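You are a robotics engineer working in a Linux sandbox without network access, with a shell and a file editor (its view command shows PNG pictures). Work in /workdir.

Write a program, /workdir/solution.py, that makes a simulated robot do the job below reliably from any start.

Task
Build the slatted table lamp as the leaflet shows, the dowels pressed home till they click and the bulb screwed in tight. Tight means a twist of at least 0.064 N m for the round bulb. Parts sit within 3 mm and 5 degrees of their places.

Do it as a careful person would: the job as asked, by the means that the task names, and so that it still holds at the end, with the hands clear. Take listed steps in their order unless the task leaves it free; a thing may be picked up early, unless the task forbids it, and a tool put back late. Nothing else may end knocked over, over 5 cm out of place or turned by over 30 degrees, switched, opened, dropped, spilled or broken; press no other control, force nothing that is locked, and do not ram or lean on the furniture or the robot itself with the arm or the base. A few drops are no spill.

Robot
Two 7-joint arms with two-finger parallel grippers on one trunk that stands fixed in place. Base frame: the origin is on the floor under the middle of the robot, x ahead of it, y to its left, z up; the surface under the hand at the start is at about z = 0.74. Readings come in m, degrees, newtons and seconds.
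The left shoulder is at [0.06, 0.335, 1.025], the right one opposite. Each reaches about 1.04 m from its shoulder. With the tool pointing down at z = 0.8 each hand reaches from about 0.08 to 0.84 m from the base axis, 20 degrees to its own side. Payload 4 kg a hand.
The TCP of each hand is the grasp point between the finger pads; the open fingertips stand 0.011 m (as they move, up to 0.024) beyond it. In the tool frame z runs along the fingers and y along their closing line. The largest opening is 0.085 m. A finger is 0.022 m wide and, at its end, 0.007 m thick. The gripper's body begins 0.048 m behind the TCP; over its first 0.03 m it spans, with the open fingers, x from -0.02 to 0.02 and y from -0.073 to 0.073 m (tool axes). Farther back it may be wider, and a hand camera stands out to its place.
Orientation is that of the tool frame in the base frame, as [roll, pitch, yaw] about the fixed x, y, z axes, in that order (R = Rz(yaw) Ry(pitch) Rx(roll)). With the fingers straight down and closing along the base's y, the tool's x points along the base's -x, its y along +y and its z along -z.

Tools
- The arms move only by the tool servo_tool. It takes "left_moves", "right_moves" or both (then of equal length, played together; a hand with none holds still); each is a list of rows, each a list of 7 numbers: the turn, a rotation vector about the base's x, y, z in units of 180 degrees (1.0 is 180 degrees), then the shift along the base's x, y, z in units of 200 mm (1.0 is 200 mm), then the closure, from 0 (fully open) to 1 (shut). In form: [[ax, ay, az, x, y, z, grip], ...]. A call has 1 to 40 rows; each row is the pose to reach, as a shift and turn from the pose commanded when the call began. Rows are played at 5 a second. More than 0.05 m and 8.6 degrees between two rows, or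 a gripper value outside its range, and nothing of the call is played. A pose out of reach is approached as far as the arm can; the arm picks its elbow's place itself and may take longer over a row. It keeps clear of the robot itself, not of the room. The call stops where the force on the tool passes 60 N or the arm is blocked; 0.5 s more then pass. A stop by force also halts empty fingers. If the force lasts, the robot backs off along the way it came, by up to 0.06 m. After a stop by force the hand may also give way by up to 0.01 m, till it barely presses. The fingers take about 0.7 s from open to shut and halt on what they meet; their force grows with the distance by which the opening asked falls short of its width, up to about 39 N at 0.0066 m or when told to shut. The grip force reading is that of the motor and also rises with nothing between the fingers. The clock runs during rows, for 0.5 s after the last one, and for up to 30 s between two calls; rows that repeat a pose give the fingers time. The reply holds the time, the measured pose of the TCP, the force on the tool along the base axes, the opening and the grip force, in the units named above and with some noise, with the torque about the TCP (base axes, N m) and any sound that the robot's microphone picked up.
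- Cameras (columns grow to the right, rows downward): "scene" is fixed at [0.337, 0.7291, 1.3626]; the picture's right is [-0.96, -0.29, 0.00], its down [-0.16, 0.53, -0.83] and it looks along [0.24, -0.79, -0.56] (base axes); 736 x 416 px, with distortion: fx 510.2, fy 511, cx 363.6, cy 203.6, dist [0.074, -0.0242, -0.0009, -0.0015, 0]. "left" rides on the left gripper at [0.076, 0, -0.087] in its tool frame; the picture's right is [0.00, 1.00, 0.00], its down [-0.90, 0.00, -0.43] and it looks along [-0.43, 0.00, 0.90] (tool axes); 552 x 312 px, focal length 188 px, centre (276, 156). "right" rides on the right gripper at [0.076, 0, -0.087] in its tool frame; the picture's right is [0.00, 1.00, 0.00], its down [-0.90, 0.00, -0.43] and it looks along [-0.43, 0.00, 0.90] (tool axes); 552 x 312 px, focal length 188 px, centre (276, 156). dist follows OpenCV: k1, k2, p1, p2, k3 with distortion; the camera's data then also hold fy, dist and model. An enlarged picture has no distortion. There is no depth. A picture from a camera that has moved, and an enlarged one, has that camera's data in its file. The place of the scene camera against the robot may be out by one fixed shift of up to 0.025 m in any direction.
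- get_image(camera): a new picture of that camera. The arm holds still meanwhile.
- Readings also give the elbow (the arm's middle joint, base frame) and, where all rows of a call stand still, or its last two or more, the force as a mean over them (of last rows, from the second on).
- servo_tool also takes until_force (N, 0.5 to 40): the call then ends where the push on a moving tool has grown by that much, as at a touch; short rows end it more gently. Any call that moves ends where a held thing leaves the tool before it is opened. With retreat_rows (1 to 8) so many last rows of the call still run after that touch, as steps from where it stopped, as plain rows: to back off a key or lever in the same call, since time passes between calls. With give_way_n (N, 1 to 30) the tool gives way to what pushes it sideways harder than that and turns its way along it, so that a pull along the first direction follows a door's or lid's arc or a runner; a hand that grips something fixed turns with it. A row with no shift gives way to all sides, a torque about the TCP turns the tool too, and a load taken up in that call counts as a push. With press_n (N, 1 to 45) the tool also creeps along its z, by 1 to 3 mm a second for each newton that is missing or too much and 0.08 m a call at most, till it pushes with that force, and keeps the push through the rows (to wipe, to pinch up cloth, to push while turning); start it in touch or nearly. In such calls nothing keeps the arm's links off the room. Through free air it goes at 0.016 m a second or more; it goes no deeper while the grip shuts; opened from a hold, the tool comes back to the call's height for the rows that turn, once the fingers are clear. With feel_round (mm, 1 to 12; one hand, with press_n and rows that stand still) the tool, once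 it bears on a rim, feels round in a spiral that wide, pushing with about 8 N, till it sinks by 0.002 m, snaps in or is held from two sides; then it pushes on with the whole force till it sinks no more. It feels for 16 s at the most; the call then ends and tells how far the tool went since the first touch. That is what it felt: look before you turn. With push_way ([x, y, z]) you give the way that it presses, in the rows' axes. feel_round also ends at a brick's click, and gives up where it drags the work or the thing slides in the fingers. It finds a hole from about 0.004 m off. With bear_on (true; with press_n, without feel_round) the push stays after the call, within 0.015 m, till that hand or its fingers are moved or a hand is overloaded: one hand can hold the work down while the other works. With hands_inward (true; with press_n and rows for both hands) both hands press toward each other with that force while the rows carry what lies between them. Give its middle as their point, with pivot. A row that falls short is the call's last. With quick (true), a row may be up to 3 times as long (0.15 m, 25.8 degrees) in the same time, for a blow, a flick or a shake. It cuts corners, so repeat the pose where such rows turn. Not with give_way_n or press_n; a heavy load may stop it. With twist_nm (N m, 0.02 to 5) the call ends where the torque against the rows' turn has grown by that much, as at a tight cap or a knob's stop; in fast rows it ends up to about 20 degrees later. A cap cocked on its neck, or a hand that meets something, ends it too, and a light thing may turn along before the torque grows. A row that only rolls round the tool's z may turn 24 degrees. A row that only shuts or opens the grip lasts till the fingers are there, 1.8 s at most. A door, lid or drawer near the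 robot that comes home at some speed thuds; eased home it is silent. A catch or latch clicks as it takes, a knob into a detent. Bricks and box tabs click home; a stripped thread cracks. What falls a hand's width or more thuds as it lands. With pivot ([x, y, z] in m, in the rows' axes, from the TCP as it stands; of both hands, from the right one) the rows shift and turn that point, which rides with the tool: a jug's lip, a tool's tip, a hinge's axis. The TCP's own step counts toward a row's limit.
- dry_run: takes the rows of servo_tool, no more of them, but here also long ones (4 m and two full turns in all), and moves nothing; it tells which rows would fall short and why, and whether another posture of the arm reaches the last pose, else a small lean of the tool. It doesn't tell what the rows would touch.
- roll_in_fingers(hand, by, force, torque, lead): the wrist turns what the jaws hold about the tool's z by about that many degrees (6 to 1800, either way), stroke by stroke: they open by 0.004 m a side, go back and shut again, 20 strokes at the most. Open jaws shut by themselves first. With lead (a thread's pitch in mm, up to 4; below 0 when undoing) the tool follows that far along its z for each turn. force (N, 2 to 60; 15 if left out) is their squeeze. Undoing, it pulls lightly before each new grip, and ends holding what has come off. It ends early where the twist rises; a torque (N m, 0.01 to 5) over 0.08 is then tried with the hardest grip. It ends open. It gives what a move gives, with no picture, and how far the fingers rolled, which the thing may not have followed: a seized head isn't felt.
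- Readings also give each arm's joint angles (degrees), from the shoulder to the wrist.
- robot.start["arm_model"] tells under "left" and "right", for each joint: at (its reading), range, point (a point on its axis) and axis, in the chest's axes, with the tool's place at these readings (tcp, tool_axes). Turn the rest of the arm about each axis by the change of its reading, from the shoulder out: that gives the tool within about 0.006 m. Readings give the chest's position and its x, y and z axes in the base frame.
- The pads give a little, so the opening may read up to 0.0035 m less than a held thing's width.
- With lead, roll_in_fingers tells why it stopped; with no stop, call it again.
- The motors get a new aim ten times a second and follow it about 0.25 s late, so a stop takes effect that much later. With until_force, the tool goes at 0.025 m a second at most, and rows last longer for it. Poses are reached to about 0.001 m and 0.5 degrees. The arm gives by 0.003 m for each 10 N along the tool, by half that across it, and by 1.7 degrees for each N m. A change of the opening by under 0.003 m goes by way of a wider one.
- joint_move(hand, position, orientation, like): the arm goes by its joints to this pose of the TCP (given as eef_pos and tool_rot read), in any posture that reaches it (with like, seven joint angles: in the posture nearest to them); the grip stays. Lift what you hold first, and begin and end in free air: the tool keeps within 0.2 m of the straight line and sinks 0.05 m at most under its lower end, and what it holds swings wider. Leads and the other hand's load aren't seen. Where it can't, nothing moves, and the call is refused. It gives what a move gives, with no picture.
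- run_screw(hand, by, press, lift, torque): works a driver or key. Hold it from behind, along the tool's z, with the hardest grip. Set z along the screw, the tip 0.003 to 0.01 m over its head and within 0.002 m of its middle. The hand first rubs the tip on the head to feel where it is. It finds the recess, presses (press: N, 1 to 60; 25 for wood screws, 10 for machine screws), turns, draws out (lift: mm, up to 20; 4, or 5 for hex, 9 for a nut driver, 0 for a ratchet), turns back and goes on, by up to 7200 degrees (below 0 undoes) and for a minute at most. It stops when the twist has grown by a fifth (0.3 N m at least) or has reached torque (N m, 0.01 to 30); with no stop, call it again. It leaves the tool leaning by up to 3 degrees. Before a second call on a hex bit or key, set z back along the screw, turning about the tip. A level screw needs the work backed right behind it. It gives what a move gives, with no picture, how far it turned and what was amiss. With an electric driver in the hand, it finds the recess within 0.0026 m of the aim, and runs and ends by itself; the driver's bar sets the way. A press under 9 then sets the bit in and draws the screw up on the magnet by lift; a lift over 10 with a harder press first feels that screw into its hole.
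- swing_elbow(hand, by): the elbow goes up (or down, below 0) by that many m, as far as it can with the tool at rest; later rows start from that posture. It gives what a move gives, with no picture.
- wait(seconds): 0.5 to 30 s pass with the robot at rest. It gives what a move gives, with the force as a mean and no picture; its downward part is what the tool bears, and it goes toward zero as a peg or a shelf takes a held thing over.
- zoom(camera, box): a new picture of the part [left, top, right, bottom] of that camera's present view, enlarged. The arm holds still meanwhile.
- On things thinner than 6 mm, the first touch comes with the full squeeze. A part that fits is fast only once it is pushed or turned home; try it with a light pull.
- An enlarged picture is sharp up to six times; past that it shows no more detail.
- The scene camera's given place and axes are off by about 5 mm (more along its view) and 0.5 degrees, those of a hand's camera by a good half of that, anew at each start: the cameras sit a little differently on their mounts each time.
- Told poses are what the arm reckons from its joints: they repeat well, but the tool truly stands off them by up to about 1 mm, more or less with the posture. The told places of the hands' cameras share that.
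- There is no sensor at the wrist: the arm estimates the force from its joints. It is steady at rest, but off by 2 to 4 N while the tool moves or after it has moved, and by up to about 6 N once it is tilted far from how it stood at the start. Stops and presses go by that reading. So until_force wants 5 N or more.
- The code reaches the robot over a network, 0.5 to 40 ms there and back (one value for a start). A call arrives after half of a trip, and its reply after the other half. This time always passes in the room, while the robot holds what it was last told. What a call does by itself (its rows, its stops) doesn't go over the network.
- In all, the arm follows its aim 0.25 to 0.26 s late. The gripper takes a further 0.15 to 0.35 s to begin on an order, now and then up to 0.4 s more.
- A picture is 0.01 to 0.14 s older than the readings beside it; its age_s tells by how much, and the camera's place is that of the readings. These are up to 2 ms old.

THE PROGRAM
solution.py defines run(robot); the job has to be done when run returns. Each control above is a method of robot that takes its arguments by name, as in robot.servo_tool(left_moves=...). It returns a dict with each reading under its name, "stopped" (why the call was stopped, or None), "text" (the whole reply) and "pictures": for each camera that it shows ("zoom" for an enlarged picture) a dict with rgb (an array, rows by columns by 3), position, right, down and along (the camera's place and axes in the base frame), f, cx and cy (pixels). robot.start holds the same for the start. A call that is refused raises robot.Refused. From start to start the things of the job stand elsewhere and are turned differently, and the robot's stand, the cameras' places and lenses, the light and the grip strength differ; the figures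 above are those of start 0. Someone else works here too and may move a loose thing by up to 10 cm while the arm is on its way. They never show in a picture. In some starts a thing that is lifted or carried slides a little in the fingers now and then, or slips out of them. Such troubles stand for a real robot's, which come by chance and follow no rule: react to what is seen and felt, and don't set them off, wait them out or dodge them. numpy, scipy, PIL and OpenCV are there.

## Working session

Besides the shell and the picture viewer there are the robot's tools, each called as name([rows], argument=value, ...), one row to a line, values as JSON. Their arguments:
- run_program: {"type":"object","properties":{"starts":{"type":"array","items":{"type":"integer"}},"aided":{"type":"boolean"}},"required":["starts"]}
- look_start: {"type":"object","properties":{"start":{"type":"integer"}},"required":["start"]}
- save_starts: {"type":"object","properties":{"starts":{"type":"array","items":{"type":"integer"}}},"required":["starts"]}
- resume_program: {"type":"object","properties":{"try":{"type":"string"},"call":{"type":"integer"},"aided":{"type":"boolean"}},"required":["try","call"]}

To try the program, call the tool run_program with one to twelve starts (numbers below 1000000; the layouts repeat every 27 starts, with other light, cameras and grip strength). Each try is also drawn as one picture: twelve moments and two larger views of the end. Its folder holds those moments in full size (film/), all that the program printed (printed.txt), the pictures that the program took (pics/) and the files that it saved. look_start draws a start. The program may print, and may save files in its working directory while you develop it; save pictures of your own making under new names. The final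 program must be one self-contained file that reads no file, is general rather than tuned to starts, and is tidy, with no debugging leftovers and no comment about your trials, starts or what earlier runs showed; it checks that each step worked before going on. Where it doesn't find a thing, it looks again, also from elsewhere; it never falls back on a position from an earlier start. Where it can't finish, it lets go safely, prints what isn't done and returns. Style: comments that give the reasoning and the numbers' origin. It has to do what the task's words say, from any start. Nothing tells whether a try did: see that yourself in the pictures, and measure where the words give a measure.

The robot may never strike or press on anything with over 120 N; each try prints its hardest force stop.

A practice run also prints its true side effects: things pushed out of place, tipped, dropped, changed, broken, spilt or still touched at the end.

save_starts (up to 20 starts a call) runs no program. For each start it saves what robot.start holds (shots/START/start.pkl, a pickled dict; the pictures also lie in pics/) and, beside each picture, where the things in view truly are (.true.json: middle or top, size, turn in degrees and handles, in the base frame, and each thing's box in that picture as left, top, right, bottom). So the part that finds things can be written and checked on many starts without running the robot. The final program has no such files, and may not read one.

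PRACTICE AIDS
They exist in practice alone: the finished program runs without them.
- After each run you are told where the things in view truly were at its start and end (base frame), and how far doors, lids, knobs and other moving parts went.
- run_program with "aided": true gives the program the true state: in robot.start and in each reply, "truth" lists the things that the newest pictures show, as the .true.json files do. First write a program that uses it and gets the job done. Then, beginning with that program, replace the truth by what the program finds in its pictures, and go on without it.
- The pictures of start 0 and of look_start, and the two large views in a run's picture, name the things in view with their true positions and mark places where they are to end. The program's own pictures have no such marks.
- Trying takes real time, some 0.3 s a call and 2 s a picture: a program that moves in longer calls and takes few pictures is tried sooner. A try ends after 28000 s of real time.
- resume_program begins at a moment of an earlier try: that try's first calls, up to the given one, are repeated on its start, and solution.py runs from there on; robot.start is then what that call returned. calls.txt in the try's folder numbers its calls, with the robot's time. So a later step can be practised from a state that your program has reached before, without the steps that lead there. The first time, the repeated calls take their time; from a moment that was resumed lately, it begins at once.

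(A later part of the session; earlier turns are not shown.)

```bash
cd /workdir && cat src/60_arm.py src/70_plan.py
```

```text
# ---------------------------------------------------------------- one arm

WRIST = 0.3095      # from the wrist's centre to the TCP, by the arm model
REACH = 0.72        # from shoulder to wrist; the arm is straight at 0.735
SAFE = TABLE + 0.16     # 20 mm over the dowels' tips, the highest point of the work
TOUCH = 6           # N; the force estimate wanders by up to 4 N on the move
WIDE = 0.085        # the largest opening


class Trouble(Exception):
    """Something went otherwise than planned; a new look and a new try may mend it."""


class Arm:
    """An arm with its gripper and camera. load is the thing held, grasp its pose in the hand."""

    def __init__(self, robot, readings, name):
        self.robot, self.readings, self.name = robot, readings, name
        self.side = 1 if name == 'left' else -1
        self.shoulder = np.array([0.06, self.side * 0.335, 1.025])
        self.closure, self.heard = 0.0, ''
        self.load = self.grasp = self.width = None
        self.mount = np.eye(4)
        self.first = Picture(readings['pictures'][name], self, [])
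        self.lens = inv(self.T) @ self.first.told

    @property
    def T(self):
        T = pose(self.readings[self.name + '_eef_pos'])
        T[:3, :3] = Rotation.from_euler('xyz', self.readings[self.name + '_tool_rot'], True).as_matrix()
        return T

    @property
    def opening(self):
        return np.clip(self.readings[self.name + '_grip_width'], 0, WIDE)

    def call(self, tool, **arguments):
        """Use one of the robot's tools, and keep track of the load and of what was heard."""
        reply = getattr(self.robot, tool)(**arguments)
        self.readings.update(reply)
        self.heard += ''.join(line for line in reply['text'].splitlines() if line.startswith('heard'))
        if self.load:
            self.load.T = self.T @ self.grasp
            if self.slipped:
                raise Trouble(f'the {self.load.name} slipped out of the fingers')
        return reply

    @property
    def slipped(self):
        return self.opening < self.width - 5 * MM

    # Reach

    def wrist(self, T):
        return T[..., :3, 3] - WRIST * T[..., :3, 2] - self.shoulder

    def easy_yaw(self, T):
        """The tool's yaw at which the last joint is at zero; the elbow's swing adds 20 degrees."""
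        return heading(self.wrist(T)) - 20 * self.side

    def strain(self, T, rise, most_lean):
        """How awkward an array of tool poses is; infinite where the arm can't rise from one."""
        wrist = self.wrist(T)
        reach = np.maximum(norm(wrist, axis=-1), norm(wrist + rise * UP, axis=-1))
        twist = np.abs(wrap(tool_yaw(T) - self.easy_yaw(T)))
        lean = np.degrees(np.arccos(np.clip(-T[..., 2, 2], -1, 1)))
        across = 0.335 - self.side * T[..., 1, 3]
        # The last joint ends at 175 degrees; the trunk and the parked arm need room too.
        possible = (reach < REACH) & (twist < 140) & (lean < most_lean) & (wrist[..., 0] > 0.15) & (across < 0.56)
        cost = (lean / 20) ** 2 + (twist / 170) ** 2 + (np.maximum(reach - 0.66, 0) / 0.08) ** 2
        return np.where(possible, cost + np.abs(across), np.inf)

    def lifted(self, T, height):
        """T, raised till hand and load clear a height, and leaned as far as the reach demands."""
        body = hand_at(np.eye(4), self.opening).corners
        if self.load:
            body = np.vstack([body, apply(self.grasp, self.load.shape.corners)])
        for _ in range(120):
            T = raised(T, max(0, height - apply(T, body)[:, 2].min()))
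            if norm(self.wrist(T)) < REACH:
                break
            T = pose(T[:3, 3], 0.5 * unit(np.cross(T[:3, 2], self.wrist(T)))) @ pose(-T[:3, 3]) @ T
        return T

    # Motion

    def play(self, poses, **options):
        """Send poses as rows, the last one thrice so that the arm settles. Tells why it stopped."""
        poses, start = [*poses, poses[-1], poses[-1]], self.T
        while poses:
            some, poses = poses[:40], poses[40:]
            rows = [[*rotvec(T @ inv(start)) / 180, *(T - start)[:3, 3] / 0.2, self.closure] for T in some]
            stopped = self.call('servo_tool', **{self.name + '_moves': np.array(rows).tolist()}, **options)['stopped']
            if stopped and 'left the tool' in stopped and self.load:
                self.call('wait', seconds=1)
            if stopped:
                return stopped
            start = some[-1]
        return None

    def off(self, goal):
        """How far the hand is off a pose: its shift, and its turn over the 0.1 m of a load."""
        return norm((self.T - goal)[:3, 3]) + 0.1 * np.radians(norm(rotvec(self.T @ inv(goal))))

    def glide(self, goal, turn=None, height=None):
        """Go in free air, gently at both ends; turn is the change of yaw if not the shortest."""
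        if self.off(goal) < 4 * MM and abs(turn or 0) < 180:
            return
        start = self.T
        way, lean = (goal - start)[:3, 3], tool_lean(goal) - tool_lean(start)
        turn = wrap(tool_yaw(goal) - tool_yaw(start)) if turn is None else turn
        # The middle rows are 1.5 times the mean, and must keep under 0.05 m and 8.6 degrees.
        effort = max(norm(way) / 0.042, (abs(turn) + norm(lean)) / 7.5)
        steps = np.linspace(0, 1, int(1.5 * effort) + 3)[1:]
        poses = [tool_pose(start[:3, 3] + s * way, tool_yaw(start) + s * turn, tool_lean(start) + s * lean)
                 for s in steps * steps * (3 - 2 * steps)]
        if self.play(poses if height is None else [self.lifted(T, height) for T in poses]):
            raise Trouble(f'the {self.name} arm was stopped on its way')

    def settle(self, goal):
        """Glide to a pose, take out the millimetre that the arm leaves, and check that it is there."""
        self.glide(goal)
        for _ in range(3):
            if 0.9 * MM < self.off(goal) < 9 * MM:
                self.play([goal])
        if self.off(goal) > 4 * MM:
            raise Trouble(f'the {self.name} arm fell short of a pose')

    def feel(self, goal, force=TOUCH, step=5 * MM):
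        """Go slowly in a straight line; tells whether the hand got there without a touch."""
        start = self.T
        way, turn = (goal - start)[:3, 3], rotvec(goal @ inv(start))
        steps = np.linspace(0, 1, int(max(norm(way) / step, norm(turn) / 3)) + 2)[1:]
        if self.play([pose(start[:3, 3] + s * way, s * turn) @ pose(-start[:3, 3]) @ start
                      for s in steps], until_force=force):
            return False
        # Held up by less than that force, the arm still aims at the goal: take the push off.
        short = (self.T - goal)[:3, 3]
        if norm(short) > 3 * MM:
            self.play([pose(short * min(1, 0.04 / norm(short))) @ self.T])
        return norm(short) <= 3 * MM

    def travel(self, goal, height=SAFE):
        """Rise to clear a height, and cross over to above goal, turning the way that the wrist can."""
        start, end = self.lifted(self.T, height), self.lifted(goal, height)
        self.glide(start)
        # A load swings wide as it turns, so it crosses well in front of the leaflet.
        front = 0.66 if self.load and norm((end - start)[:2, 3]) > 0.1 else np.inf
        near_start, near_end = (pose(X * min(0, front - T[0, 3])) @ T for T in (start, end))
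        self.glide(near_start)
        about = self.easy_yaw(self.T) - self.side * self.readings[self.name + '_joint angles'][6]
        now = about + wrap(tool_yaw(self.T) - about)
        then = self.easy_yaw(end) + wrap(tool_yaw(end) - self.easy_yaw(end))
        self.glide(near_end, then - now, height)
        self.glide(end)

    def park(self):
        self.travel(tool_pose((0.36, self.side * 0.48, 1.05), 0))

    def fingers(self, opening):
        """Set the opening; 0 is the full grip."""
        self.closure = 1 - min(opening, WIDE) / WIDE
        if self.play([self.T]):         # a slip may be reported only now, which ends the call
            self.play([self.T])

    def let_go(self):
        """Open by 3.5 mm a side: enough to come free, and little enough for the room at hand."""
        self.load = None
        self.fingers(self.width + 7 * MM)

    # Camera

    def photo(self, points=None):
        """A wide picture, or one enlarged (six times at most) to show the points and 12 mm more."""
        if points is None:
            data = self.call('get_image', camera=self.name)['pictures'][self.name]
        else:
            size = self.first.size
            points = np.vstack([points + 12 * MM * side for side in (X, -X, Y, -Y)])
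            pixels = self.first.project(points, self.T @ self.lens @ self.mount).clip(0, size)
            low, high = pixels.min(0), pixels.max(0)
            half = size * max(*(high - low) / size, 1 / 6) / 2
            middle = np.clip((low + high) / 2, half, size - half)
            data = self.call('zoom', camera=self.name, box=np.r_[middle - half, middle + half].tolist())
            data = data['pictures']['zoom']
        held = [Thing(self.load.shape, self.load.T)] if self.load else []
        return Picture(data, self, [hand_at(self.T, self.opening), *held])

    def look_at(self, spot, height, yaw):
        """Hold the camera at a height over the table, with a spot in the clear part of its view.

        Far spots are seen from the front, which spares the reach and shows the dowels apart.
        """
        T = tool_pose((*spot[:2], TABLE + height), yaw, -Y * np.interp(spot[0], (0.55, 0.78), (0, 20)))
        for _ in range(3):
            # Between the picture's top and the fingertips, the middle lies 7 degrees inward.
            sight = T[:3, :3] @ (-0.12, 0, 1)
            T[:3, 3] = (*spot[:2], TABLE) + sight * height / sight[2] - T[:3, :3] @ self.lens[:3, 3]
            T = self.lifted(T, SAFE)
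        self.travel(T)


# ---------------------------------------------------------------- choosing a grasp

PAD = 12 * MM       # how far behind the fingertips the gripped point lies


def slat_grips(offsets):
    return [((side * x, 0, 11), axis, width, cost) for x, cost in offsets for side in {1, -1 if x else 1}
            for axis, width in ((Y, 24), (UP, 22))]


# Per part: the point gripped (mm), the axis gripped along (None: any across a round part), the
# width (mm) and a cost. A long slat is best held off its middle, or the knuckles meet the shade.
GRIPS = {
    'base': [((0, 0, 48), None, 34, 0)],
    'dowel': [((0, 0, z), None, 10, 0) for z in (19, 111)],
    'bulb': [((0, 0, 48), None, 40, 0)],
    'tube shade': [((0, 0, z), None, 56, 0) for z in (16, 88)],
    'long slat': slat_grips([(42, 0), (54, 0.4), (30, 0.6), (0, 0.8), (68, 1.5)]),
    'short slat': slat_grips([(0, 0), (15, 0.3), (30, 0.6), (48, 1.5)]),
    'frame': [((68 * side, y, 9), X, 28, abs(y) / 40) for side in (-1, 1) for y in (0, -18, 18)]
             + [((x, 48 * side, 9), Y, 28, 1) for side in (-1, 1) for x in (0, -36, 36)],
}

# hand: the tool's pose in the part's frame; held: the part's pose in the hand once gripped.
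Grasp = namedtuple('Grasp', 'hand held width cost')
Plan = namedtuple('Plan', 'arm thing grasp spare goal')


def grasps(thing):
    """All ways to take a thing as it rests now."""
    top = thing.corners[:, 2].max()
    for point, axis, width, cost in GRIPS[thing.name]:
        point, width = apply(thing.T, MM * np.array(point)), MM * width
        if axis is not None:
            closing = thing.T[:3, :3] @ axis
        else:
            closing = np.cross(thing.T[:3, 2], UP)
        if point[2] < top - 0.03 or abs(closing[2]) > 0.5:
            continue
        yaws = range(0, 360, 15) if norm(closing) < 0.5 else heading(closing) + np.array([-90, 90])
        # Leaning sideways gains reach; flat pads then tilt the part square with themselves.
        rolls = (0,) if axis is None else (0, -8, 8, -16, 16)
        fingers = gripper(round(width / MM) + 14).corners, gripper(round(width / MM)).corners
        for yaw, pitch in product(yaws, (0, -10, 10, -20, 20, -35, 35, -45, 45, -55, 55)):
            square = tool_pose(point, yaw) @ turned('y', pitch)
            for roll in rolls:
                T = backed(square @ turned('x', roll), fingertip(width) - PAD)
                lowest = min(apply(T, corners)[:, 2].min() for corners in fingers)
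                rise = max(0, TABLE + 3.5 * MM - lowest)
                if rise < PAD:
                    held = pose(apply(inv(raised(T, rise)), point) * (1, 0, 1)) @ inv(square) @ thing.T
                    # The camera sees no farther out than 14 degrees, and should see the part's end.
                    corners = apply(held, thing.shape.corners) - (0.076, 0, -0.087)
                    blind = thing.name != 'base' and (corners[:, 0] > 0.2 * corners[:, 2]).any()
                    yield Grasp(inv(thing.T) @ raised(T, rise), held, width, cost + abs(roll) / 16 + blind)


def flips(shape):
    """Bulb and base have a right way up; the other parts are the same turned over."""
    over = pose(2 * shape.middle) @ turned('x', 180)
    return [np.eye(4)] if shape.name in ('base', 'bulb') else [np.eye(4), over]


def least_drop(T, width, obstacles, most):
    """How far above T the hand must stay to open clear of the obstacles; None if over most."""
    def free(drop):
        hand = hand_at(raised(T, drop), width + 7 * MM)
        return hand.corners[:, 2].min() > TABLE + 2 * MM and gap(hand, obstacles) > 1 * MM

    if free(0):
        return 0.0
    if most == 0 or not free(most):
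        return None
    low, high = 0.0, most
    while high - low > 1.5 * MM:
        middle = (low + high) / 2
        low, high = (low, middle) if free(middle) else (middle, high)
    return high


def plan(arms, thing, goals, others, clutter, spare, rise=0.03, drop=0.0, lean=58):
    """The easiest way to carry a thing to one of the goal poses, or None.

    The fingers come down spare wider than the thing. At the goal the hand must be able to
    rise by rise, may let go drop too high, and leans by less than lean.
    """
    options = list(grasps(thing))
    if not options:
        return None
    goals = np.array([goal @ flip for goal in goals for flip in flips(thing.shape)])
    picks = thing.T @ np.array([grasp.hand for grasp in options])
    places = goals @ inv(np.array([grasp.held for grasp in options]))[:, None]
    costs = np.array([(arm.strain(picks, 0.03, 58) + [grasp.cost for grasp in options])[:, None]
                      + arm.strain(places, rise, lean) for arm in arms])

    @lru_cache(None)
    def can_pick(i):
        hand = hand_at(picks[i], options[i].width + spare)
        return min(gap(hand, [thing, *others]), hand.distance(clutter)) > spare / 2 - 4 * MM

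    tries = 0
    for a, i, j in zip(*np.unravel_index(costs.argsort(axis=None), costs.shape)):
        if costs[a, i, j] == np.inf or tries > 150:
            break
        if can_pick(i):
            tries += 1
            if least_drop(places[i, j], options[i].width, others, drop) is not None:
                return Plan(arms[a], thing, options[i], spare, goals[j])
    return None
```

```bash
cd /workdir && cat src/80_job.py
```

```text
# ---------------------------------------------------------------- the job

# The leaflet's steps: the part, its place on the base, and the height over the table (mm) at
# which its underside first meets the lamp: the base's top, the socket, the bulb, the dowels.
Step = namedtuple('Step', 'shape place entry')
STEPS = [Step(DOWEL, flat(x * MM, y * MM, 10 * MM), 26) for x, y in HOLES]
STEPS += [Step(BULB, flat(0, 0, 35 * MM), 56), Step(TUBE, flat(0, 0, 26 * MM), 107)]
for level in (26, 70):
    STEPS += [Step(LONG, flat(0, y * MM, level * MM), 140) for y in (-45, 45)]
    STEPS += [Step(SHORT, flat(x * MM, 0, (level + 22) * MM, 90), 140) for x in (-65, 65)]
STEPS += [Step(FRAME, flat(0, 0, 114 * MM), 140)]

# From 0.37 m up, a picture shows a strip of the table 0.34 m deep and about 0.6 m wide well.
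STATIONS = [(0.45, 0.33), (0.78, 0.33), (0.78, 0.02), (0.45, 0.02),
            (0.45, -0.17), (0.78, -0.17), (0.78, -0.48), (0.45, -0.48)]
# The fingers come down this much wider than a part; the second is for tight places.
SPARES = (14 * MM, 8 * MM)
# Where a part doesn't enter, it is tried again beside the measured place (mm).
NUDGES = [(0, 0), (0, 0), (1.5, 0), (-1.5, 0), (0, 1.5), (0, -1.5)]
SURE = 0.62         # share of a thing's lines that lie on edges, at the least, where it really is
THREAD = 9 * MM     # the bulb sinks by this as it is screwed in: 2.5 turns of a 3.6 mm thread
TRIES = 14


class Unfinished(Exception):
    """The job can't be taken further."""


class Scene:
    """What is where on the table, kept up to date with the hand cameras."""

    def __init__(self, robot):
        readings = dict(robot.start)
        self.arms = [Arm(robot, readings, name) for name in ('left', 'right')]
        self.arm = None                                 # the one at work; the other is parked
        self.things, self.clutter = [], np.zeros((0, 3))
        self.missing, self.last_seen = [BASE, RACK] + [step.shape for step in STEPS], {}

    def use(self, arm):
        if arm is not self.arm:
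            for other in self.arms:
                if other is not arm:
                    other.park()
            self.arm = arm
        return arm

    def others(self, *these):
        return [t for t in self.things if t not in these and all(t is not arm.load for arm in self.arms)]

    def known(self, name):
        return [thing for thing in self.things if thing.name == name]

    def lose(self, thing):
        self.things.remove(thing)
        self.missing.append(thing.shape)
        self.last_seen[thing.name] = thing.T

    def adopt(self, pictures, clutter):
        for thing in discover(self.missing, pictures, self.others(), clutter):
            # The base looks the same turned half round, which a push won't have done to it.
            if thing.name == 'base' and thing.T[:3, 0] @ self.last_seen.get('base', thing.T)[:3, 0] < 0:
                thing.T = thing.T @ turned('z', 180)
            self.things.append(thing)
            self.missing.remove(thing.shape)

    def view(self, spot, height=0.37, yaw=0.0, arm=None):
        self.use(arm or self.arms[int(spot[1] < -0.08)]).look_at(spot, height, yaw)
        return self.arm.photo()

    def tour(self, stations, again=False):
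        """Pictures from the stations; from other places and sides if they are taken again."""
        if again:
            return [self.view((x - 0.03, y + 0.06), 0.33, 45 * np.sign(-y - 0.02)) for x, y in stations]
        return [self.view(station) for station in stations]

    def survey(self):
        """Look over the whole table, and calibrate each camera on the way."""
        pictures = []
        for arm, stations in zip(self.arms, (STATIONS[:4], STATIONS[4:])):
            self.use(arm).fingers(WIDE)
            pictures += self.tour(stations)
            self.calibrate(arm, pictures)
        self.adopt(pictures, self.clutter)
        if self.missing:
            pictures = self.tour(STATIONS[::-1], again=True)
            self.adopt(pictures, self.clutter)
        self.clutter = map_clutter(pictures, self.things)

    def calibrate(self, arm, pictures):
        """Views of the base from opposite sides show the camera's shift, from two heights its tilt."""
        further = (self.view(spot, height, 0, arm) for height in (0.4, 0.32)
                   for spot in product((0.45, 0.7), (-0.12, 0.12)))
        for picture in chain(pictures[::-1], further):
            for base in discover([BASE], [picture], [], self.clutter):
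                easy, views = arm.easy_yaw(tool_pose(base.middle, 0)), []
                for twist, height in ((0, 0.42), (105, 0.28), (0, 0.28), (-105, 0.28)):
                    arm.look_at(base.middle, height, easy + twist)
                    views.append(arm.photo(base.corners))
                if calibrate(arm, views, base) > SURE:
                    return
                arm.mount = np.eye(4)
        raise Unfinished('the base was not found')

    def refresh(self):
        """Check a wide picture against what is known; tells whether anything has moved."""
        picture = self.arm.photo()
        moved = [t for t in self.others() if t.shape is not RACK and emptiness(t, picture) > 0.25]
        for thing in moved:
            self.lose(thing)
        if self.missing:
            self.adopt([picture], self.clutter)
        return bool(moved)

    def lacks(self, name):
        return any(shape.name == name for shape in self.missing)

    def seek(self, name):
        """Look for a lost thing where it was last seen, from three sides, and then everywhere."""
        pictures = []
        for yaw in (0, 50, -50) if name in self.last_seen else ():
            if self.lacks(name):
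                pictures.append(self.view(self.last_seen[name][:3, 3], 0.36, yaw))
                self.adopt(pictures, self.clutter)
        for again in (False, True):
            if self.lacks(name):
                pictures = self.tour(STATIONS, again)
                self.adopt(pictures, self.clutter)
        if self.lacks(name):
            self.adopt(pictures, self.clutter[:0])      # it may have been taken for clutter

    def find(self, name):
        """The known things of a name, of which there must be one."""
        if not self.known(name):
            self.seek(name)
        if not self.known(name):
            raise Unfinished(f'no {name} was found')
        return self.known(name)

    @property
    def lamp(self):
        return self.find('base')[0]

    def measure(self, thing):
        """Fit a thing on the table anew to a close picture, or lose it."""
        picture = self.arm.photo(thing.corners)
        guesses = [thing]
        if thing.shape in (LONG, SHORT) and abs(thing.T[2, 0]) < 0.5:
            rest = POSTURES[thing.name][int(upright(thing))][0]
            guesses.append(Thing(thing.shape, flat(*thing.middle[:2], TABLE, heading(thing.T[:3, 0])) @ rest))
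        fits = [fit(guess, [picture], self.others(thing), sliding(guess)) for guess in guesses]
        best = int(fits[-1][1] > fits[0][1] + 0.05)
        shift, share, count = fits[best]
        before, thing.T = thing.corners, shift @ guesses[best].T
        if share < SURE or count < 20 or emptiness(thing, picture) > 0.14:
            self.lose(thing)
            raise Trouble(f'the {thing.name} is not where it was')
        if norm(thing.corners - before, axis=1).max() > 6 * MM:
            raise Trouble(f'the {thing.name} lies otherwise than planned for')

    def measure_load(self, picture):
        """Fit the held part to a picture: it can slide between the pads, and swing about them.

        A dowel is too thin to show its distance, so it is taken to slide along itself only.
        """
        arm, held = self.arm, picture.in_front[1]
        pads = tool_pose(apply(arm.T, UP * (fingertip(arm.width) - PAD)), tool_yaw(arm.T))
        for reach in (8, 30):
            shift, share, _ = fit(held, [picture], self.others(), freedoms(
                pads, held.shape.radius, x=0.3 if held.shape is DOWEL else reach, z=reach, Y=reach, y=1, X=1, Z=1))
            if share > SURE:
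                held.T = arm.load.T = shift @ held.T
                arm.grasp = inv(arm.T) @ held.T
                return
        raise Trouble(f'the {held.name} is not seen in the hand as it was gripped')

    def measure_lamp(self, picture, *new):
        """Fit the lamp to a picture; tells whether it is still there, and loses it if not."""
        lamp = self.lamp
        shift, share, count = fit(lamp, [picture], [*self.others(), *new], sliding(lamp))
        if share < SURE or count < 40:
            self.lose(lamp)
            return False
        lamp.T = shift @ lamp.T
        return True


class Job(Scene):
    """The handling of the parts, step by step."""

    def __init__(self, robot):
        super().__init__(robot)
        self.done = 0               # how many of the STEPS
        self.fast = False           # whether the present step's dowel has clicked or bulb is tight
        self.site = None            # where the base is to stand, while it is being moved there
        self.origin = None          # where the load was picked up

    def plan(self, thing, goals, **limits):
        """A plan with room to spare, else a tight one, else one that doubts the clutter."""
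        for spare, clutter in ((SPARES[0], self.clutter), (SPARES[1], self.clutter), (SPARES[1], self.clutter[:0])):
            found = plan(self.arms, thing, goals, self.others(thing), clutter, spare, **limits)
            if found:
                return found
        return None

    def pick(self, plan):
        """Look at the part from above and again from close by, then take it and lift it."""
        arm, thing, grasp = self.use(plan.arm), plan.thing, plan.grasp
        arm.travel(backed(thing.T @ grasp.hand, 0.1))
        if self.refresh():
            raise Trouble('something has been moved')
        arm.fingers(grasp.width + plan.spare)
        for distance in (0.05, 0.0):
            self.measure(thing)
            if not arm.feel(backed(thing.T @ grasp.hand, distance)):
                raise Trouble(f'the hand met something on its way to the {thing.name}')
            arm.settle(backed(thing.T @ grasp.hand, distance))
        arm.fingers(0)
        if abs(arm.opening - grasp.width) > 4 * MM:
            arm.fingers(grasp.width + plan.spare)
            raise Trouble(f'the fingers missed the {thing.name}')
        self.origin = thing.T
        arm.load, arm.grasp, arm.width = thing, grasp.held, arm.opening
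        arm.glide(raised(arm.T, 0.03))

    def release(self):
        self.arm.let_go()
        self.arm.glide(backed(self.arm.T, 0.05))

    def put_down(self, goal):
        """Set the load down on the table (or back in the rack) by feel."""
        arm, thing = self.arm, self.arm.load
        arm.travel(goal @ inv(arm.grasp))
        self.refresh()
        self.measure_load(arm.photo(thing.corners))
        if not room_for(Thing(thing.shape, goal), self.others(), self.clutter[:0]):
            raise Trouble(f'the place for the {thing.name} is taken')
        if arm.feel(raised(goal, 0.03) @ inv(arm.grasp)):
            arm.settle(raised(goal, 0.03) @ inv(arm.grasp))
            arm.feel(raised(goal, -1.5 * MM) @ inv(arm.grasp), step=2.5 * MM)
        if (thing.T - goal)[2, 3] > 5 * MM:
            raise Trouble(f'the {thing.name} did not come down to the table')
        self.release()
        thing.T = goal

    def free_spots(self, thing):
        """Three places within easy reach where a thing can be gripped again from any side."""
        spots = np.array(list(product(np.arange(0.38, 0.67, 0.02), np.arange(-0.5, 0.41, 0.02))))
        planned = [Thing(BASE, self.site)] if self.site is not None else []
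        taken = np.vstack([self.clutter] + [other.skin for other in self.others(thing) + planned])
        room = cKDTree(taken[:, :2]).query(spots)[0] - thing.shape.radius
        cost = (norm(spots - thing.middle[:2], axis=1) + norm(spots - (0.45, 0), axis=1)
                + 30 * np.maximum(0.05 - room, 0))
        return spots[cost.argsort()[:3]]

    def relocate(self, thing):
        """Bring a part to a free spot, and nearer to the posture that it has in the lamp.

        A hand can lean by 45 degrees to either side, so one move can tip a part up or lay it
        down. A slat on its side is stood on its end, to be gripped by its other two faces next.
        """
        rests, any_yaw = [], range(0, 360, 30)
        if thing.shape in (LONG, SHORT) and abs(thing.T[2, 1]) > 0.9:
            rests.append((lying(thing.shape, 'y', 90), any_yaw))
        elif thing.shape is not DOWEL:
            rests.append((np.eye(4), any_yaw))
        if not upright(thing):
            # Failing that, it is laid with its top towards the robot, where it is easiest to tip.
            rests.append((POSTURES[thing.name][1][0], (150, 180, 210)))
        for rest, yaws in rests:
            found = self.plan(thing, [flat(*spot, TABLE, yaw) @ rest
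                                      for spot in self.free_spots(thing) for yaw in yaws])
            if found:
                self.pick(found)
                return self.put_down(found.goal)
        return self.shove(thing)

    def shove(self, thing):
        """Push a part that leaves the fingers no room, with the shut hand, to where it does."""
        others = self.others(thing)
        length = heading(thing.T[:3, 2 if thing.shape in ROUND else 0])
        for way, turn, twist, lean, arm in product(
                (0.04, 0.07, 0.1, 0.13), (0, 180, 90, 270), (90, -90), (0, 15), self.arms):
            # The finger's back, 13 mm thick, starts 6 mm from the part and 5 mm over the table.
            along = turned('z', length + turn)[:3, 0]
            tip = thing.middle - along * (np.ptp(thing.corners @ along) / 2 + 19 * MM)
            hand = backed(tool_pose((*tip[:2], TABLE + 5 * MM), length + turn + twist, -lean * Y), fingertip(0))
            shifts = [pose(along * s) for s in np.linspace(0, way + 6 * MM, 8)]
            swept = [Thing(t.shape, shift @ t.T) for t in (hand_at(hand, 0), thing) for shift in shifts]
            pushed = swept[-2]      # a little short of the end, in case the part lags
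            if (arm.strain(np.array(shifts) @ hand, 0.03, 58).max() < np.inf
                    and all(min(gap(t, others), t.distance(self.clutter)) > 2 * MM for t in swept[:8] + swept[9:])
                    and plan(self.arms, pushed, [pushed.T], others, self.clutter, SPARES[0], lean=22)):
                before = thing.T
                self.use(arm).travel(backed(hand, 0.06))
                arm.fingers(0)
                self.measure(thing)
                hand = thing.T @ inv(before) @ hand
                if not (arm.feel(hand) and arm.feel(shifts[-1] @ hand, force=2 * TOUCH)):
                    raise Trouble(f'the {thing.name} could not be pushed')
                thing.T = pose(along * way) @ thing.T
                arm.glide(pose(-6 * MM * along) @ arm.T)
                return arm.glide(backed(arm.T, 0.05))
        raise Unfinished(f'there is no way to grip the {thing.name}')

    def recover(self):
        """After trouble: put back what is held, or note that it fell, and lift the hand clear."""
        for arm in self.arms:
            thing = arm.load
            if thing and not arm.slipped:
                with suppress(Trouble):
                    self.use(arm)
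                    self.put_down(self.origin)
            if arm.load and not arm.slipped:
                with suppress(Trouble):
                    arm.feel(raised(arm.T, TABLE - thing.corners[:, 2].min()))
            if arm.load:
                arm.let_go()
                self.lose(thing)
        with suppress(Trouble):
            self.arm.glide(backed(self.arm.T, 0.02))
            self.arm.glide(self.arm.lifted(self.arm.T, SAFE))

    def persist(self, action):
        """Repeat an action till it tells that it is done."""
        for _ in range(TRIES):
            try:
                if action():
                    return
            except Trouble as trouble:
                print(f'Trying again: {trouble}.')
                self.recover()
        raise Unfinished('a step kept failing')

    # Step 1: the base

    def crowd(self, site):
        """The things that would lie too near a lamp on this site to be gripped beside it.

        The hand is 69 mm wide to each side at the lamp's height, and the lamp's side stands
        11 mm within its base; the bulb and the shade are gripped early, and higher up.
        """
        def distance(points):
            return norm(np.maximum(np.abs(apply(inv(site), points)[:, :2]) - (0.088, 0.068), 0), axis=1).min()

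        return [t for t in self.others(self.lamp) if distance(t.skin) < (0.025 if t.shape in ROUND else 0.045)]

    def choose_site(self):
        """The place for the base that takes the fewest moves, among those that both arms reach.

        With the fingers straight down over the dowels a hand reaches 0.70 m from its shoulder,
        and the lamp's farthest grip lies 0.08 m from its middle.
        """
        def cost(site):
            reach = max(norm(site[:2, 3] - arm.shoulder[:2]) for arm in self.arms)
            crowd = self.crowd(site) if reach < 0.615 else None
            if crowd is None or any(thing.shape in (RACK, DOWEL) for thing in crowd):
                return np.inf
            way = norm((site - now)[:2, 3]) + abs(wrap(heading(site[:3, 0]) - heading(now[:3, 0]), 180)) / 900
            return len(crowd) + 1.2 * (site is not now) + way + reach

        now = self.lamp.T
        return min([now] + [flat(x, y, TABLE, yaw) for x, y, yaw in product(
            np.arange(0.4, 0.59, 0.02), np.arange(-0.1, 0.11, 0.02), range(0, 180, 15))], key=cost)

    def place_base(self):
        """One move towards a base that stands free on its site; tells whether it does."""
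        for name in {shape.name for shape in self.missing} & self.last_seen.keys():
            self.seek(name)
        base = self.lamp
        if self.site is None:
            self.site = self.choose_site()
        crowd = self.crowd(self.site)
        if crowd:
            self.relocate(crowd[0])
        elif norm((base.T - self.site)[:2, 3]) > 0.01 or abs(base.T[:3, 0] @ self.site[:3, 1]) > 0.1:
            found = self.plan(base, [self.site, self.site @ turned('z', 180)], lean=25)
            if not found:
                raise Unfinished('there is no way to grip the base')
            self.pick(found)
            self.put_down(found.goal)
        else:
            self.site = None
        return self.site is None

    # The other steps

    def bring(self, step):
        """Take a part to its place if one can go there straight, else move one to where it can."""
        lamp = self.lamp
        seat = raised(step.place, THREAD if step.shape is BULB else 0)
        goals = [lamp.T @ seat @ turned('z', yaw) for yaw in range(0, 360, 15 if step.shape in ROUND else 180)]
        # Slats slide down the dowels by themselves; from under 60 mm they do so without a knock.
        limits = dict(rise=step.entry * MM - seat[2, 3] + 0.02, drop=0.0 if step.shape in ROUND else 0.06)
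        parts = sorted(self.find(step.shape.name), key=lambda part: norm(part.middle - lamp.middle))
        for part in parts:
            found = self.plan(part, goals, lean=22 if upright(part) or part.shape is not DOWEL else 58, **limits)
            if found:
                seat = inv(lamp.T) @ found.goal
                self.pick(found)
                return self.insert(step, seat, limits['drop'])
        return self.relocate(parts[0])

    def sight(self):
        """Measure the load and the lamp in one picture, so that the camera's errors cancel."""
        lamp = self.lamp
        picture = self.arm.photo(np.vstack([lamp.corners, self.arm.load.corners]))
        self.measure_load(picture)
        return self.measure_lamp(picture)

    def insert(self, step, seat, most_drop):
        """Lower the load onto its seat, a pose in the lamp's frame, and let go of it there."""
        arm, part = self.arm, self.arm.load
        entry = step.entry * MM - step.place[2, 3] - (THREAD if step.shape is BULB else 0)

        def hand(rise, nudge=(0, 0)):
            return pose((*np.multiply(nudge, MM), rise)) @ self.lamp.T @ seat @ inv(arm.grasp)

        for nudge in NUDGES:
            # Over its hole, a dowel's tip is taken for the hole's rim; so it is seen 15 mm aside.
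            above = hand(entry + 0.02)
            aside = above[:2, 1] * np.sign(above[:2, 1] @ (self.lamp.T - above)[:2, 3]) * 15 * (step.shape is DOWEL)
            if self.use(arm).off(above) > 0.035:
                arm.travel(hand(entry + 0.02, aside))
                if not self.sight():
                    continue
            if not (arm.feel(hand(entry + 6 * MM, aside)) and self.sight()):
                arm.glide(raised(arm.T, 0.02))
                continue
            drop = least_drop(hand(0), arm.width, self.others(), most_drop + 5 * MM)
            if drop is None:
                raise Trouble(f'the {part.name} has slid too far in the fingers')
            arm.settle(hand(entry + 5 * MM, nudge))
            # 5 mm down, a part is past the chamfers, so it is in its hole or over its dowels.
            arm.heard = ''
            arm.feel(hand(max(entry - 9 * MM, drop), nudge), force=2 * TOUCH, step=2 * MM)
            if (arm.T - hand(entry))[2, 3] < -5 * MM:
                down = raised(arm.T, (hand(drop) - arm.T)[2, 3])
                if step.shape is not DOWEL:
                    arm.feel(raised(down, -1 * MM), force=2 * TOUCH, step=3 * MM)
                    break
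                if self.press(down) or (arm.T - down)[2, 3] < 5 * MM:
                    break
            arm.glide(raised(arm.T, (hand(entry + 8 * MM) - arm.T)[2, 3]))
        else:
            raise Trouble(f'the {part.name} does not enter')
        self.release()
        self.lose(part)

    def press(self, seated):
        """Press a dowel till it clicks, at 10 to 12 N; the arm gives 3 mm for each 10 N."""
        self.arm.feel(raised(seated, -8 * MM), force=20, step=2 * MM)
        self.fast = 'snap' in self.arm.heard or 'click' in self.arm.heard
        return self.fast

    def inspect(self, step):
        """How far a step's part stands above its place, or None if it isn't on the lamp."""
        for _ in range(3):
            lamp, arm = self.lamp, self.arm
            part = Thing(step.shape, lamp.T @ step.place)
            arm.travel(tool_pose((*part.middle[:2], SAFE + 0.04), tool_yaw(arm.T)))
            picture = arm.photo(np.vstack([lamp.corners, part.corners]))
            if self.measure_lamp(picture, part):
                # The parts have about 1 mm of play, and the tube 3 mm.
                part.T = lamp.T @ step.place
                shift, share, count = fit(part, [picture], self.others(), freedoms(
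                    part.T, part.shape.radius, z=20, x=1.5, y=1.5, X=1.5, Y=1.5, Z=1.5))
                return (apply(shift, part.middle) - part.middle)[2] if share > SURE and count > 15 else None
        raise Trouble('the lamp is not seen well')

    def screw_in(self, proud):
        """Turn the bulb till the twist reaches 0.1 N m, well over the 0.064 N m asked for."""
        arm = self.arm
        globe = self.lamp.T[:3, 3] + UP * (0.087 + proud)
        hand = tool_pose(globe + 5 * MM * UP, arm.easy_yaw(tool_pose(globe, 0)))
        arm.travel(backed(hand, 0.06))
        arm.fingers(0.04 + SPARES[0])
        if not self.measure_lamp(arm.photo(self.lamp.corners), Thing(BULB, pose(globe - 0.052 * UP))):
            raise Trouble('the lamp has been moved')
        hand[:2, 3] = self.lamp.T[:2, 3]
        if not arm.feel(hand):
            raise Trouble('the hand met something on its way to the bulb')
        arm.settle(hand)
        reply = arm.call('roll_in_fingers', hand=arm.name, by=1200, force=15, torque=0.1, lead=3.6)
        self.fast = 'rose to the torque' in reply['text']
        arm.fingers(0.04 + SPARES[0])
        arm.glide(backed(arm.T, 0.05))

    def push_home(self, step, proud):
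        """Press on a part that stands proud with the shut fingertips."""
        arm = self.arm
        part = Thing(step.shape, self.lamp.T @ step.place)
        spot = apply(part.T, MM * np.array(GRIPS[part.name][0][0]) + X * 0.026 * (step.shape is TUBE))
        along = heading(part.T[:3, 1 if step.shape is not FRAME else 0])
        easy = arm.easy_yaw(tool_pose(spot, 0))
        hand = tool_pose((*spot[:2], part.corners[:, 2].max() + fingertip(0)), easy + wrap(along - easy, 180))
        arm.travel(raised(hand, proud + 0.02))
        arm.fingers(0)
        arm.heard = ''
        arm.feel(raised(hand, proud + 3 * MM))
        if step.shape is DOWEL:
            self.press(hand)
        else:
            arm.feel(hand, force=2 * TOUCH, step=2 * MM)
        arm.glide(backed(arm.T, 0.03))

    def advance(self):
        """One move towards the next step's part in its place; tells whether it is there."""
        step = STEPS[self.done]
        proud = self.inspect(step) if step.shape in self.missing else None
        if proud is None:
            self.fast = step.shape not in (DOWEL, BULB)
            self.bring(step)
        elif self.fast and (abs(proud) < 2.5 * MM or step.shape is DOWEL):
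            self.missing.remove(step.shape)
            self.lamp.shape = self.lamp.shape.plus(step.shape, step.place)
            self.done += 1
            return True
        elif step.shape is BULB:
            self.screw_in(proud)
        else:
            self.push_home(step, proud)
        return False

    def build(self):
        self.survey()
        self.persist(self.place_base)
        while self.done < len(STEPS):
            self.persist(self.advance)


def run(robot):
    job = Job(robot)
    try:
        job.build()
        print('The lamp is built.')
    except (Unfinished, Trouble, robot.Refused) as reason:
        left = ', '.join(step.shape.name for step in STEPS[job.done:])
        print(f'Stopped, because {reason}. Not fitted: {left}.')
        with suppress(Unfinished, Trouble, robot.Refused):
            job.recover()
    for arm in job.arms:
        with suppress(Trouble, robot.Refused):
            arm.park()
```

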